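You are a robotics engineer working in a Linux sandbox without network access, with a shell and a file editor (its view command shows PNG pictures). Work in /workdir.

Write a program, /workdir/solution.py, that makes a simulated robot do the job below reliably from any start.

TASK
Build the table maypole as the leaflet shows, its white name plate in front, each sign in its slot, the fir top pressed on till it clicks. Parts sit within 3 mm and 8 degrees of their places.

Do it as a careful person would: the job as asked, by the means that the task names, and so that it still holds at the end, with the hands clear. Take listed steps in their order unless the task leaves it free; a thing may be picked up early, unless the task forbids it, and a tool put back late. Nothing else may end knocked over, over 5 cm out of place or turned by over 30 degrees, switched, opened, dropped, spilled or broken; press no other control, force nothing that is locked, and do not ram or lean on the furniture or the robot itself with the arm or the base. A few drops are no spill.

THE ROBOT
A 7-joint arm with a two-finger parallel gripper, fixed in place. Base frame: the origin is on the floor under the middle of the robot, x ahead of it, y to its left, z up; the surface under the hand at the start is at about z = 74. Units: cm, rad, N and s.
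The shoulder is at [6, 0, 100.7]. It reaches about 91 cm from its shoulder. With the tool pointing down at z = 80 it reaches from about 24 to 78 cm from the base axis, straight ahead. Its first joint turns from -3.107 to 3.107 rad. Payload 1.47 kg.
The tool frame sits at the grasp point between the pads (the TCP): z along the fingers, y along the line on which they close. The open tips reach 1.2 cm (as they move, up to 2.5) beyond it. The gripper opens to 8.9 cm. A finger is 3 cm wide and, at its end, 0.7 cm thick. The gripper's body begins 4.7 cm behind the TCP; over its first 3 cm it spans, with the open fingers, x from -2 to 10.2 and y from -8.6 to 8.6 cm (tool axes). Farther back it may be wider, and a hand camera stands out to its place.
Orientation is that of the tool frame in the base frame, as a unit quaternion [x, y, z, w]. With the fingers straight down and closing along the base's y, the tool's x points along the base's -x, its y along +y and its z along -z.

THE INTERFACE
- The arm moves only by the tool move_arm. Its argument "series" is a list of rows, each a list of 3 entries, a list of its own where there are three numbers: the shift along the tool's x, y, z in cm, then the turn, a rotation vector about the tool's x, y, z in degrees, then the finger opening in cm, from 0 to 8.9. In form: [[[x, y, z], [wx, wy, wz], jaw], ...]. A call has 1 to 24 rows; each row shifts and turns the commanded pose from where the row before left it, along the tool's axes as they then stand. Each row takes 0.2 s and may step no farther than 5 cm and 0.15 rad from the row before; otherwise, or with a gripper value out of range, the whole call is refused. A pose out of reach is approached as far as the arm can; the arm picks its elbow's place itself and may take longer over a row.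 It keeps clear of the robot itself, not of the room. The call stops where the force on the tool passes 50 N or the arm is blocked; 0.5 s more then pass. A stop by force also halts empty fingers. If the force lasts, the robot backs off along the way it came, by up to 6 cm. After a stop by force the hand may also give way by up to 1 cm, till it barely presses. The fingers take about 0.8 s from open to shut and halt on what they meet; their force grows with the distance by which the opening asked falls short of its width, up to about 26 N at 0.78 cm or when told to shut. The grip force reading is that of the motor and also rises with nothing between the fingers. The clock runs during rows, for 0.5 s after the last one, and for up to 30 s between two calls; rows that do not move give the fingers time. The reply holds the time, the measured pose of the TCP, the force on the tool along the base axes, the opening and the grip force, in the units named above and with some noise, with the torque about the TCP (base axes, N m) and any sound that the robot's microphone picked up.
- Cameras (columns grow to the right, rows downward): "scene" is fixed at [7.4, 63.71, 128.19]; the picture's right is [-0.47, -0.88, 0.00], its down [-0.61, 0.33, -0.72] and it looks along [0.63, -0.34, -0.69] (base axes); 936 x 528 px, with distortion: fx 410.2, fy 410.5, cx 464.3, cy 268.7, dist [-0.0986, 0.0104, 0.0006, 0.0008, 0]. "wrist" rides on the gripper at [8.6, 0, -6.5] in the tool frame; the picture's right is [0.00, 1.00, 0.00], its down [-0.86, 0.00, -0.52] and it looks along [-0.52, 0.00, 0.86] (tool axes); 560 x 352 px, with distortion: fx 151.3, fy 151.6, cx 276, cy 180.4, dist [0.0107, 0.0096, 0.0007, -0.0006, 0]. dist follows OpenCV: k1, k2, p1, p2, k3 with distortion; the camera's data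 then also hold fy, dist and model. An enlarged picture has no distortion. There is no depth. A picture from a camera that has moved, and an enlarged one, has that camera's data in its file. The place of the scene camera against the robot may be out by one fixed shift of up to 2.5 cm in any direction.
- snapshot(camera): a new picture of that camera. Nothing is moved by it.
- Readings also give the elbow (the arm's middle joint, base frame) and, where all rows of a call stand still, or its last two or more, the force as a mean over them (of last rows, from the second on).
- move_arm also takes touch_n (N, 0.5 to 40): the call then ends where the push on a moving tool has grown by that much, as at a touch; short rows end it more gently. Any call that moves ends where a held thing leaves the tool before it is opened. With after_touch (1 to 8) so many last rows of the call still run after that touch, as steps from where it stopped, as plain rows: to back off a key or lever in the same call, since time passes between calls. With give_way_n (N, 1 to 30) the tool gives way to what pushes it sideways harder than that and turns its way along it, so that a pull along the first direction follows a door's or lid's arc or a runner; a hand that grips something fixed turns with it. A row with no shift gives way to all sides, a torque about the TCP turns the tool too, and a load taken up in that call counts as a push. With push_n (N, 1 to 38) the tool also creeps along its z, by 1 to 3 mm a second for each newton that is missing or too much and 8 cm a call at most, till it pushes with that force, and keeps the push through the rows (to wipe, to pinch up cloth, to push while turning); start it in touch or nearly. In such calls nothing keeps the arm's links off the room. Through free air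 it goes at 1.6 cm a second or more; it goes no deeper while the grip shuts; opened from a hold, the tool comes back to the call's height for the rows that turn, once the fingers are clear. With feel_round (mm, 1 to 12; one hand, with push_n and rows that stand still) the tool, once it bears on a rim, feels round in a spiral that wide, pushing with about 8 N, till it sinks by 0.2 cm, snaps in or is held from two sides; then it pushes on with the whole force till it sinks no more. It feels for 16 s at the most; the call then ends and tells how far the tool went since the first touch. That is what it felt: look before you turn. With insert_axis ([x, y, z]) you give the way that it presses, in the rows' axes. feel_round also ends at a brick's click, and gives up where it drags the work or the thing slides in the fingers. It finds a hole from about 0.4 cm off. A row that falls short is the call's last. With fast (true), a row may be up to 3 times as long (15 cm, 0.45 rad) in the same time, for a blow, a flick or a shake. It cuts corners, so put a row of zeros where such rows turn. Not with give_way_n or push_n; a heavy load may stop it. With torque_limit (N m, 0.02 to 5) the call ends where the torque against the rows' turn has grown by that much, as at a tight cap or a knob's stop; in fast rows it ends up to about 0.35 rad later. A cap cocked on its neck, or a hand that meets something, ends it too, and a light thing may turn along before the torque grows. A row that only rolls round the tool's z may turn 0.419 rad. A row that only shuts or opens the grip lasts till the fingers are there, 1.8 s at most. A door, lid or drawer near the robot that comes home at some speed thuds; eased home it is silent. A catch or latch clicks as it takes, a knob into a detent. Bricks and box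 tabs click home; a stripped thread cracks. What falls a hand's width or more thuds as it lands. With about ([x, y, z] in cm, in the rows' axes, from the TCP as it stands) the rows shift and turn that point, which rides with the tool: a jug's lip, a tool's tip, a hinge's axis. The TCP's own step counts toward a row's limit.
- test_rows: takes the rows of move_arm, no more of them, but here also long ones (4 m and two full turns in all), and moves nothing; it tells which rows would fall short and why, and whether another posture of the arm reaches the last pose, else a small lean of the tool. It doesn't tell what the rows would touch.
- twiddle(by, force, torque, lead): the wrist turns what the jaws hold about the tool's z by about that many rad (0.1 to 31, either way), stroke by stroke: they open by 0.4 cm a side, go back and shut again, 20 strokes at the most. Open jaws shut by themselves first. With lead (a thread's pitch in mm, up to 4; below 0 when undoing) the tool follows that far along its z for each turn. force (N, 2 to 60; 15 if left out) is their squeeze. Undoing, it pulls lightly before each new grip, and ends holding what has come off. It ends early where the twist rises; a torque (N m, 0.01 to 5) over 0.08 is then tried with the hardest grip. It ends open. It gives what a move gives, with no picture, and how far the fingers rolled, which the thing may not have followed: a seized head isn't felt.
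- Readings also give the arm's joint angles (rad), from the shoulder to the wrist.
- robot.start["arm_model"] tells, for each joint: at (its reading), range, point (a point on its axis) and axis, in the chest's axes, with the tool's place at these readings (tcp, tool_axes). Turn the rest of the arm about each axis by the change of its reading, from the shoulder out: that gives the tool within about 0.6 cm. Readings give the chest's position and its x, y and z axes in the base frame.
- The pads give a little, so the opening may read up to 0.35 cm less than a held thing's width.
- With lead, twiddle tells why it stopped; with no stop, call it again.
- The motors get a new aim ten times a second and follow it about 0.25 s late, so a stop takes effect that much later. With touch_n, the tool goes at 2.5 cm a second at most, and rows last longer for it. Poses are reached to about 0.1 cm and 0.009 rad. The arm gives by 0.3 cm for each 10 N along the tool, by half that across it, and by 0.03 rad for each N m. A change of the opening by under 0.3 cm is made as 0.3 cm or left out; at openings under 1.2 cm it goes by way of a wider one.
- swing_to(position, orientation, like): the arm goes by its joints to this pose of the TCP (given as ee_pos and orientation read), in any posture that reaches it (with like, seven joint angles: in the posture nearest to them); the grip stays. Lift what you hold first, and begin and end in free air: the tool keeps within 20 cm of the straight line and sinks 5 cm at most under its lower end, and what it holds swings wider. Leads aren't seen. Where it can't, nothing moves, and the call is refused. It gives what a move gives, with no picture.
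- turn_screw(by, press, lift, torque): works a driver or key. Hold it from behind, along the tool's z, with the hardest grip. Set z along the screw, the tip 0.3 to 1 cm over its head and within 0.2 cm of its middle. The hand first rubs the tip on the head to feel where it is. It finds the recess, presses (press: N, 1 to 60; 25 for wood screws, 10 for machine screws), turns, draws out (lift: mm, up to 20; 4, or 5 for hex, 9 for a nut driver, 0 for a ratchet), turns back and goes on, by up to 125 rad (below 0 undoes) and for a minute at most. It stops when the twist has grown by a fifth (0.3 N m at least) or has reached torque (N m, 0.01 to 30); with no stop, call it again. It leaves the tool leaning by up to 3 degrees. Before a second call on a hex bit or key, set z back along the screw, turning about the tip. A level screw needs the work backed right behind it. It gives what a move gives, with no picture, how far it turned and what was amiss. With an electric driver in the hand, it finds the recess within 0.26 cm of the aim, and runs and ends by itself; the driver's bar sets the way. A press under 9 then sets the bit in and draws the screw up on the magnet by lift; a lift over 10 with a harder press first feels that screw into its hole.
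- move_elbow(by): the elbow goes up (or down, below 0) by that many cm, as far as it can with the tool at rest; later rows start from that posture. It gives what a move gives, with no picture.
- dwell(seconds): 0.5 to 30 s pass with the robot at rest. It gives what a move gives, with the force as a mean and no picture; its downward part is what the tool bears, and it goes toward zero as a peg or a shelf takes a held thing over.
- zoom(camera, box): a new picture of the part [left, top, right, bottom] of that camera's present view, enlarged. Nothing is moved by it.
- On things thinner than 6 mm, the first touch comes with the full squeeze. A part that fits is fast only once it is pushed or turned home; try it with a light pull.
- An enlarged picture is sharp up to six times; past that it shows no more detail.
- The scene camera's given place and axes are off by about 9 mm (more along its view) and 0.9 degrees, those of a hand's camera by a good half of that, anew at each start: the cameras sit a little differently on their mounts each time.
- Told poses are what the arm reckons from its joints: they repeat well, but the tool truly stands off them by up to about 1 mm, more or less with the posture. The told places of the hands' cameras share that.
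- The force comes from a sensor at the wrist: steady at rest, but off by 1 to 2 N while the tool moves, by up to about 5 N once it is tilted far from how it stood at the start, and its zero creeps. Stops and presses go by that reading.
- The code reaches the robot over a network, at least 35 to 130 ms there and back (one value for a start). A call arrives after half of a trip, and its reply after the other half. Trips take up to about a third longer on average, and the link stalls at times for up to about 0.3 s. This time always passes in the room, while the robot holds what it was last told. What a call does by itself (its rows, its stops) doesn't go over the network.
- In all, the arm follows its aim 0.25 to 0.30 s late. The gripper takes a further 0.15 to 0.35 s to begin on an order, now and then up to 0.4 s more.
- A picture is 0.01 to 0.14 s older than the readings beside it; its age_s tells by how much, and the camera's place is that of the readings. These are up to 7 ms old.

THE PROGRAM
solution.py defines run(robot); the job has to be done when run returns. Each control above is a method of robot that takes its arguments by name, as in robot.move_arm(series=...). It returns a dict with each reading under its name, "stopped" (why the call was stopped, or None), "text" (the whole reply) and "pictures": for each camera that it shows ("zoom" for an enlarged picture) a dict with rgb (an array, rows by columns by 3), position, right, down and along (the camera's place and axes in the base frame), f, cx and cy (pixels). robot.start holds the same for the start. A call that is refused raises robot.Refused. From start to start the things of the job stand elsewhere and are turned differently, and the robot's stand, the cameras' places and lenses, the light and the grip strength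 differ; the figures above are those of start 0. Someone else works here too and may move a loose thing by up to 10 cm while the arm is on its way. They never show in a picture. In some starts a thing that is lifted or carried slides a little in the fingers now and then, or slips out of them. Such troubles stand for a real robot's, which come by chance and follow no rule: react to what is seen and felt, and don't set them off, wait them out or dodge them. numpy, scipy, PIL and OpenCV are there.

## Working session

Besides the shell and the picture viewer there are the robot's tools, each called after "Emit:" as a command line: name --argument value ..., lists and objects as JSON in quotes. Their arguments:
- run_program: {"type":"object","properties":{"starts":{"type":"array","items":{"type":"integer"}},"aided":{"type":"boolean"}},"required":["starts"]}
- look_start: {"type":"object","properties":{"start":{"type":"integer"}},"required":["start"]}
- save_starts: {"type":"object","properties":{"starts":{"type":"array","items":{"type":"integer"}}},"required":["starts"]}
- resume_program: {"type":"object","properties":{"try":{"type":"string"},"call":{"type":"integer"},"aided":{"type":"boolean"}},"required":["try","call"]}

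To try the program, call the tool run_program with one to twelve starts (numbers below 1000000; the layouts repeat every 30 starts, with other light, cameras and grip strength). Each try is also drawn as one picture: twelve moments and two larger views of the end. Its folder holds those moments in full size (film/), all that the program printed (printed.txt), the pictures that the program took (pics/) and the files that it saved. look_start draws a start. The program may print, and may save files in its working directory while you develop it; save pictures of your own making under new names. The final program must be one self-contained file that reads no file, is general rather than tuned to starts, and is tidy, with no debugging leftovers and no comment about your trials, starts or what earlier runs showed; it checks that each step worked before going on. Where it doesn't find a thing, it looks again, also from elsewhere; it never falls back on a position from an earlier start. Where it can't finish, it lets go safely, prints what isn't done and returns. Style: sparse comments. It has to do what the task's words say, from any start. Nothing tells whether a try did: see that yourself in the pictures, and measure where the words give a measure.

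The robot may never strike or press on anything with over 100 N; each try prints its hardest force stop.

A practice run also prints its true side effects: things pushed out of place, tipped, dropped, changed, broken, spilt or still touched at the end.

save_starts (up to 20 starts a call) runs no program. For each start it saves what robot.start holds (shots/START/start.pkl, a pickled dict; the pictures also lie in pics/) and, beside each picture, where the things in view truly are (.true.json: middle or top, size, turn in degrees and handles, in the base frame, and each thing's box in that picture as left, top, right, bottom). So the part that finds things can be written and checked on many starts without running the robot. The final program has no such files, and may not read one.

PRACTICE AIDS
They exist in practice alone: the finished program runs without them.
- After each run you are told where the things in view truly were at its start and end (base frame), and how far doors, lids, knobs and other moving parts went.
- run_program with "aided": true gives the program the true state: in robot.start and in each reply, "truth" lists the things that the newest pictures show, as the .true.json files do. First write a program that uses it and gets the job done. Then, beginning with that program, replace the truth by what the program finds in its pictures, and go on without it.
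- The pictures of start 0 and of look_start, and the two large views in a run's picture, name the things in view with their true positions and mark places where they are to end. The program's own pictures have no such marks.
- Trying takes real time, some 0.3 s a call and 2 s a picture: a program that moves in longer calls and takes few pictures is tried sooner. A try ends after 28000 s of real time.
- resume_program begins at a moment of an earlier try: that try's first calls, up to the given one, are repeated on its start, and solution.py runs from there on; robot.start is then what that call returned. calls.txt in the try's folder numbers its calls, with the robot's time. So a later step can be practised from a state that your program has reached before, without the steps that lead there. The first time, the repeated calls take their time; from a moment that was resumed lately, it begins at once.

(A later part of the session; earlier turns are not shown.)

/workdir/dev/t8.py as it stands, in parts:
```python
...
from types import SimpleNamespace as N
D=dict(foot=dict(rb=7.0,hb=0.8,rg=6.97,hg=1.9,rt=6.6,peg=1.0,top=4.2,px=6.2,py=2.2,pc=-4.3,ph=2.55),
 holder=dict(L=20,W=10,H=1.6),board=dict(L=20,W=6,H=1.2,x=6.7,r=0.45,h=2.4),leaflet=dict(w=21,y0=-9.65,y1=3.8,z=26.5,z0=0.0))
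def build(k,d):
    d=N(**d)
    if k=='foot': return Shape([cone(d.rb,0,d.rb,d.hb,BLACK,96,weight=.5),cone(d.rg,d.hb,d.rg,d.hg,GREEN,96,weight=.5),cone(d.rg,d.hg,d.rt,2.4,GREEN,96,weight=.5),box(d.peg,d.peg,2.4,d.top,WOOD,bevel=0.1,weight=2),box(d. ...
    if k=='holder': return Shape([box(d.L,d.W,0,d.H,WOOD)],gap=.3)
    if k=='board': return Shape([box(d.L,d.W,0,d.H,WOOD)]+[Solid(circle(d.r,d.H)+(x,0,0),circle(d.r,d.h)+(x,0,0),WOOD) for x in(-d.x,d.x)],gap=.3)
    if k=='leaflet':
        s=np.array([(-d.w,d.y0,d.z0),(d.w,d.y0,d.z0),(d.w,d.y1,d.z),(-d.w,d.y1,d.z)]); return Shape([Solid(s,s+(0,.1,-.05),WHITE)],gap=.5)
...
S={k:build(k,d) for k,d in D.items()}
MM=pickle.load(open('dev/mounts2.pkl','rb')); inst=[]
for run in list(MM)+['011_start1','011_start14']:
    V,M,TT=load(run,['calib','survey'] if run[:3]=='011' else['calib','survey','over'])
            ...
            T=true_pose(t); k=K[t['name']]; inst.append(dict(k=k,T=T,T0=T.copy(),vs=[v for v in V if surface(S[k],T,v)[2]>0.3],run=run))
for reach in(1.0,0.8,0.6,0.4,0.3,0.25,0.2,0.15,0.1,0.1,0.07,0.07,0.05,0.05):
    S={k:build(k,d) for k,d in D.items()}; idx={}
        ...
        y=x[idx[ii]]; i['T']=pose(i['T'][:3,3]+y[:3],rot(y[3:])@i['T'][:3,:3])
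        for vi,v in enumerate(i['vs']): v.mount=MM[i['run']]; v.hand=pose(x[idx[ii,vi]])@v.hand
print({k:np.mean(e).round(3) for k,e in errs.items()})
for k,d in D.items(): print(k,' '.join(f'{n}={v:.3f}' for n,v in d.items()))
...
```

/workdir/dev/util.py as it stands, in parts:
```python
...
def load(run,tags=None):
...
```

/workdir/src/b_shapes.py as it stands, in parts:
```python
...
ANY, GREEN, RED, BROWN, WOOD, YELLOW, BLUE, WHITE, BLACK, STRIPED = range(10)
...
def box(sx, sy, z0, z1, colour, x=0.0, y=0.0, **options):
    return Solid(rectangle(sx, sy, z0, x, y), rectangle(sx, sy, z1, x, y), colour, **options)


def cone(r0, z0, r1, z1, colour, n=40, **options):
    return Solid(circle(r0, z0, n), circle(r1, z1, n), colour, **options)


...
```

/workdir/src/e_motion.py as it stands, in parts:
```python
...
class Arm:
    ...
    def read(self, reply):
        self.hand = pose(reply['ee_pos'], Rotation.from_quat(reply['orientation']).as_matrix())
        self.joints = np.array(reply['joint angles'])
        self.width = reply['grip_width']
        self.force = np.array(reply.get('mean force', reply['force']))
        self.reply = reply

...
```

View /workdir/dev/a.png

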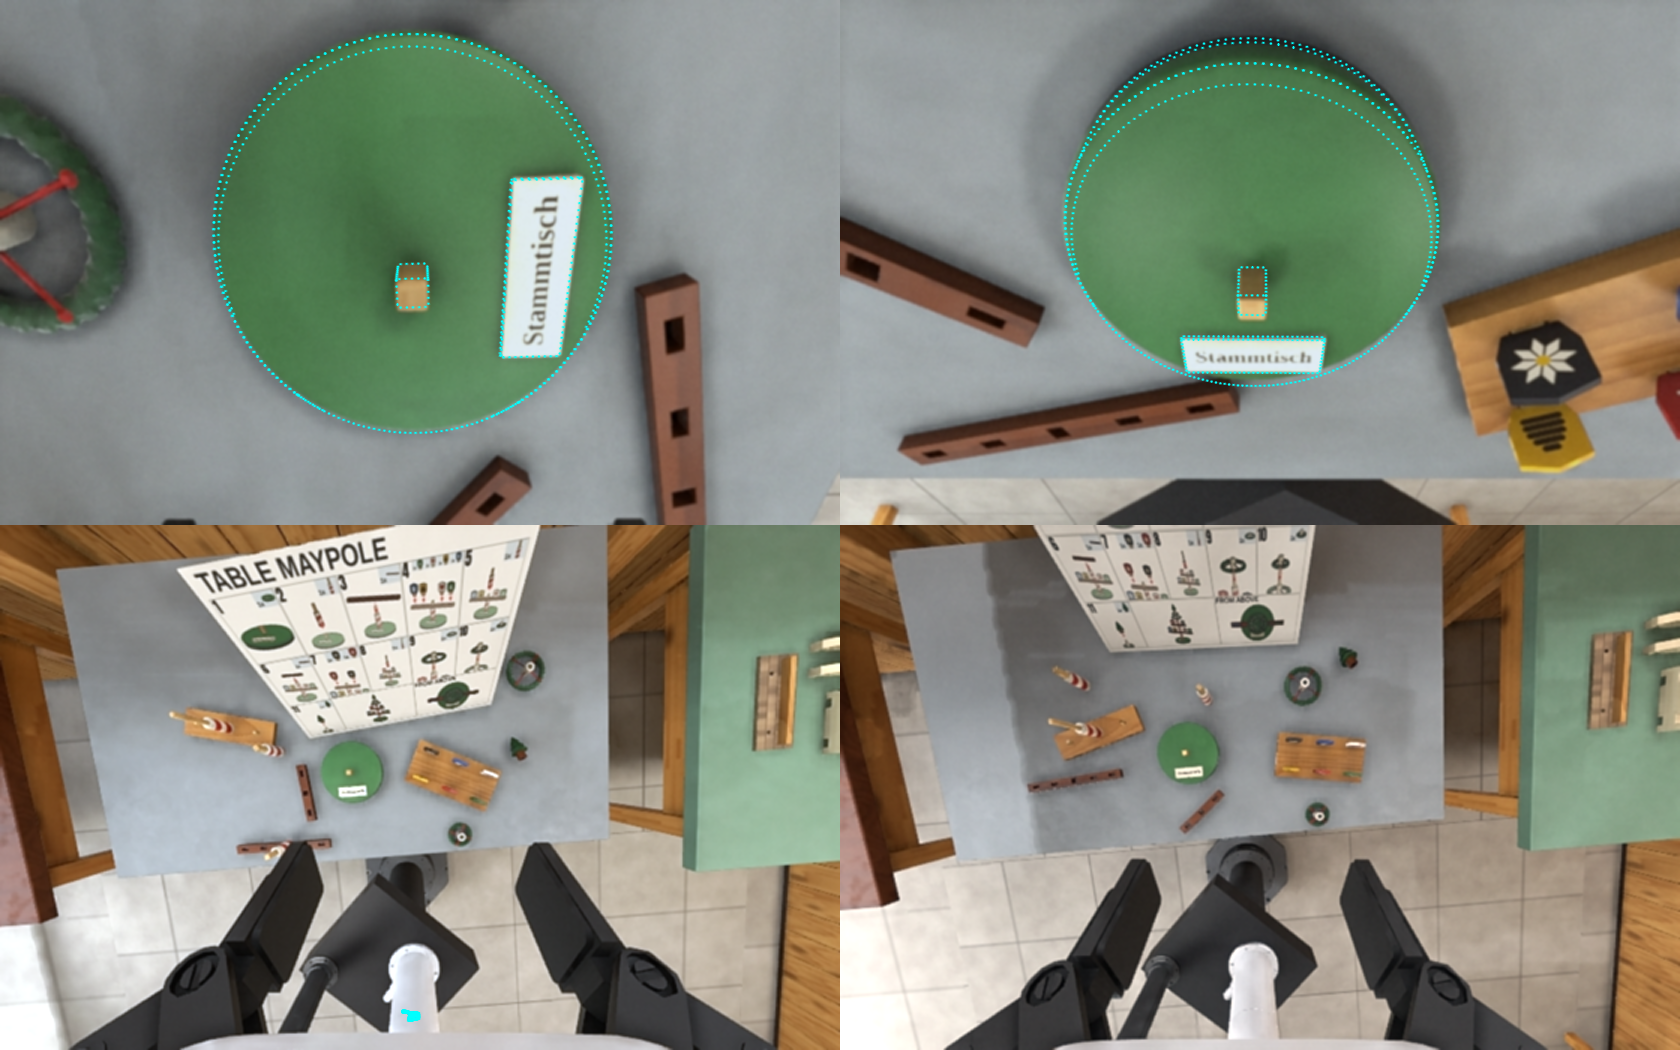

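```bash
cd /workdir && sed -i 's/; v.hand=pose(x\[idx\[ii,vi\]\])@v.hand//; s/np.mean(e).round(3)/np.nanmedian(e).round(3)/' dev/t8.py && python3 dev/t8.py 2>/dev/null
```

```text
{'board': np.float64(0.048), 'foot': np.float64(0.026), 'leaflet': np.float64(0.016), 'holder': np.float64(0.039)}
foot rb=6.984 hb=0.045 rg=6.980 hg=1.599 rt=6.383 peg=1.004 top=4.118 px=6.233 py=2.204 pc=-4.305 ph=2.453
holder L=19.949 W=9.940 H=1.603
board L=19.897 W=5.892 H=1.087 x=6.513 r=0.398 h=2.243
leaflet w=21.020 y0=-9.614 y1=4.513 z=25.015 z0=0.441
007_start4 [-0.686 -0.316  0.357] [ 0.122  0.302 -0.24 ]
  d [('board', array([-0.02,  0.04,  0.02])), ('foot', array([0.04, 0.06, 0.1 ])), ('leaflet', array([0.02, 0.08, 0.03])), ('holder', array([0.01, 0.01, 0.03]))]
007_start10 [ 0.041 -0.058 -0.078] [-0.085  0.716  0.371]
  d [('foot', array([-0.04,  0.01,  0.06])), ('board', array([ 0.  , -0.02, -0.  ])), ('leaflet', array([-0.07, -0.01, -0.02])), ('holder', array([-0.04,  0.01,  0.  ]))]
007_start22 [ 0.039 -0.116 -0.33 ] [-0.074  0.511 -0.274]
  d [('board', array([0.07, 0.02, 0.  ])), ('foot', array([ 0.04, -0.03,  0.06])), ('leaflet', array([-0.  , -0.04, -0.  ])), ('holder', array([0.04, 0.01, 0.02]))]
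007_start27 [0.586 0.066 0.191] [-0.393  0.419 -0.179]
  d [('board', array([ 0.02, -0.01, -0.  ])), ('foot', array([-0.02, -0.04,  0.04])), ('leaflet', array([ 0.  ,  0.01, -0.01])), ('holder', array([0.02, 0.03, 0.  ]))]
011_start1 [-0.155 -0.043 -0.826] [-0.155 -0.159 -0.204]
  d [('foot', array([ 0.05, -0.02,  0.11]))]
011_start14 [ 0.806  0.202 -0.526] [-0.3    0.403 -0.049]
  d [('foot', array([-0.02,  0.01,  0.07]))]
```

View /workdir/dev/a.png

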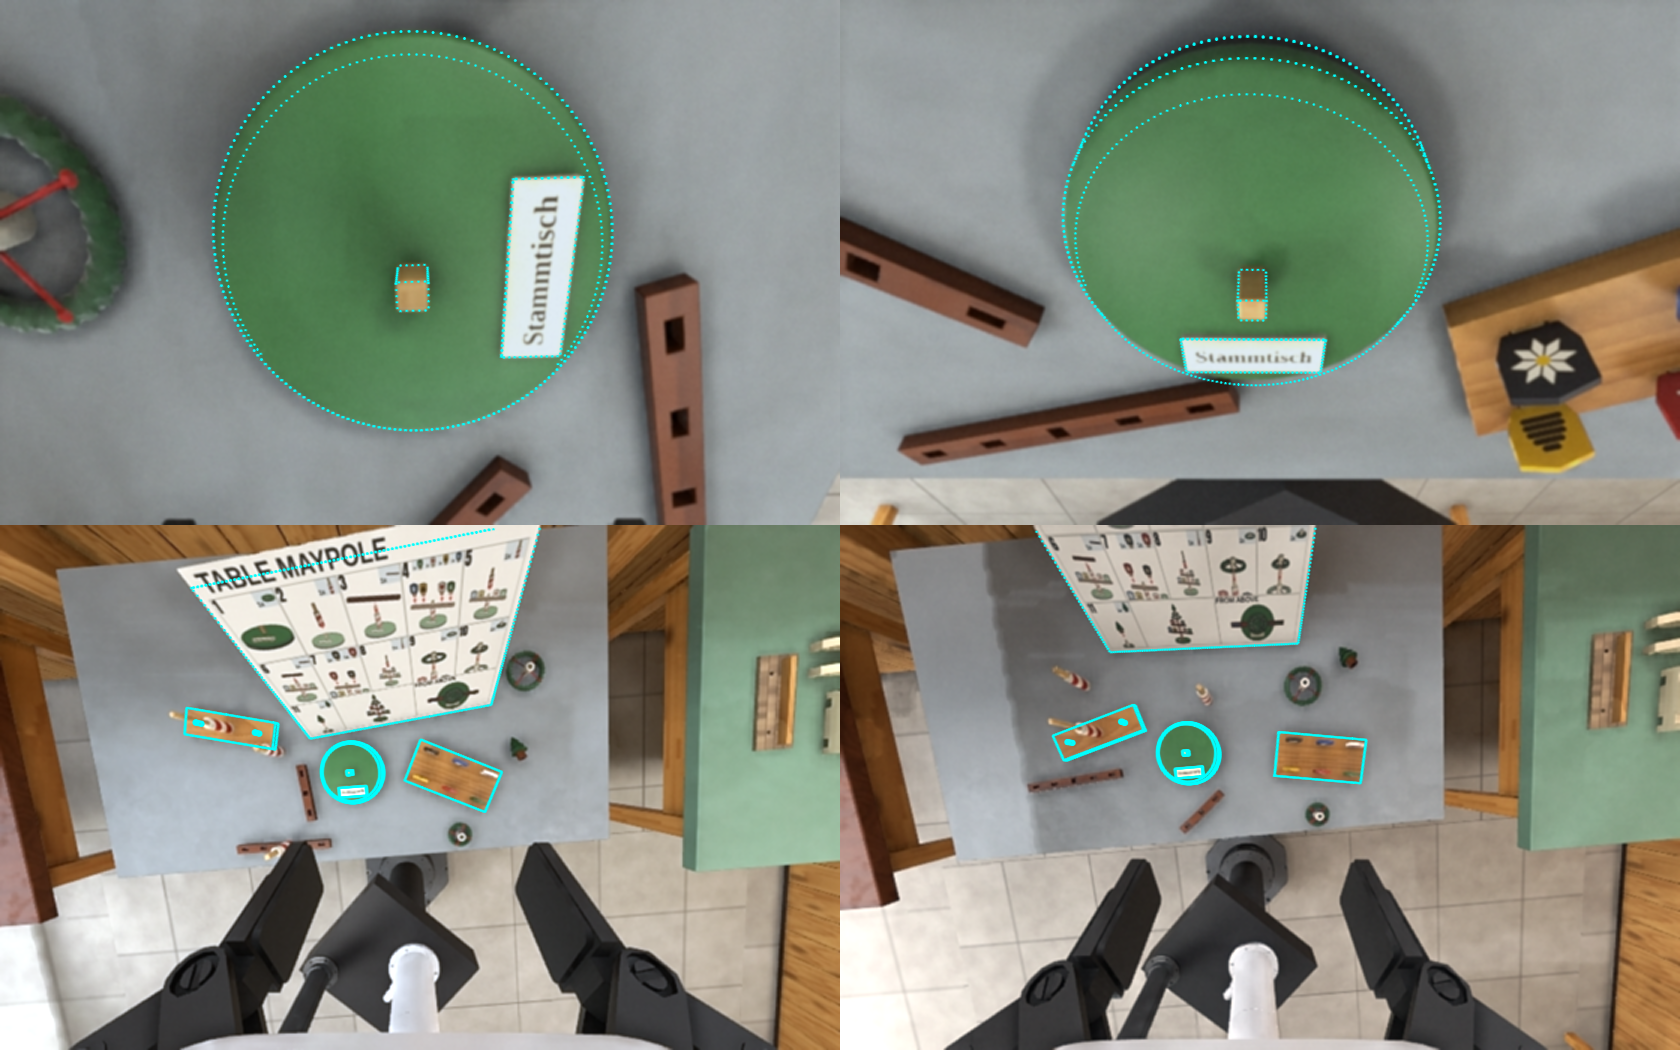

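```bash
cd /workdir && python3 - <<'E'
s=open('dev/t8.py').read()
s=s.replace("hg=1.9,rt=6.6","hg=1.6,r2=6.6,h2=1.85,rt=2.0").replace("cone(d.rg,d.hg,d.rt,2.4,GREEN,96,weight=.5)","cone(d.rg,d.hg,d.r2,d.h2,GREEN,96,weight=.5),cone(d.r2,d.h2,d.rt,2.4,GREEN,48,weight=0)").replace("box(d.px,d.py,2.4,d.ph","box(d.px,d.py,d.pl,d.ph").replace("ph=2.55","ph=2.55,pl=2.25")
s=s.replace("y0=-9.65,y1=3.8,z=26.5,z0=0.0","y0=-9.6,y1=5.35,z=26.4,z0=0.45").replace("MM=pickle.load(open('dev/mounts2.pkl','rb'))","MM=pickle.load(open('dev/mounts3.pkl','rb'))").replace("list(MM)+['011_start1','011_start14']","list(MM)").replace("1.0,0.8,0.6,0.4,0.3,","0.3,")
open('dev/t8.py','w').write(s)
E
python3 dev/t8.py 2>/dev/null; python3 -c "
import cv2; cv2.imwrite('dev/a.png',cv2.imread('dev/a.png')[:525])"
```

```text
{'board': np.float64(0.048), 'foot': np.float64(0.025), 'leaflet': np.float64(0.02), 'holder': np.float64(0.047)}
foot rb=6.967 hb=0.636 rg=6.987 hg=1.712 r2=6.923 h2=1.799 rt=2.000 peg=1.002 top=4.234 px=6.244 py=2.210 pc=-4.307 ph=2.567 pl=2.537
holder L=19.941 W=9.938 H=1.632
board L=19.898 W=5.888 H=1.115 x=6.520 r=0.414 h=2.240
leaflet w=21.033 y0=-9.612 y1=5.383 z=26.507 z0=0.471
007_start4 [-0.688 -0.316  0.304] [ 0.145  0.302 -0.241]
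  d [('board', array([-0.02,  0.04,  0.03])), ('foot', array([0.04, 0.06, 0.02])), ('leaflet', array([0.02, 0.09, 0.03])), ('holder', array([0.01, 0.  , 0.05]))]
007_start10 [ 0.044 -0.067 -0.148] [-0.075  0.732  0.392]
  d [('foot', array([-0.04,  0.01, -0.01])), ('board', array([ 0.  , -0.01,  0.01])), ('leaflet', array([-0.05, -0.03, -0.01])), ('holder', array([-0.04, -0.01,  0.02]))]
007_start22 [ 0.044 -0.115 -0.356] [-0.069  0.51  -0.276]
  d [('board', array([0.07, 0.02, 0.  ])), ('foot', array([ 0.04, -0.03, -0.04])), ('leaflet', array([ 0.  , -0.04, -0.01])), ('holder', array([0.04, 0.01, 0.02]))]
007_start27 [0.591 0.058 0.165] [-0.388  0.438 -0.174]
  d [('board', array([ 0.03, -0.01, -0.  ])), ('foot', array([-0.02, -0.04, -0.07])), ('leaflet', array([ 0.01,  0.01, -0.02])), ('holder', array([0.03, 0.02, 0.01]))]
011_start1 [-0.148 -0.041 -0.866] [-0.164 -0.177 -0.167]
  d [('foot', array([ 0.05, -0.02,  0.02]))]
011_start14 [ 0.815  0.207 -0.576] [-0.313  0.38  -0.005]
  d [('foot', array([-0.02,  0.01, -0.02]))]
```

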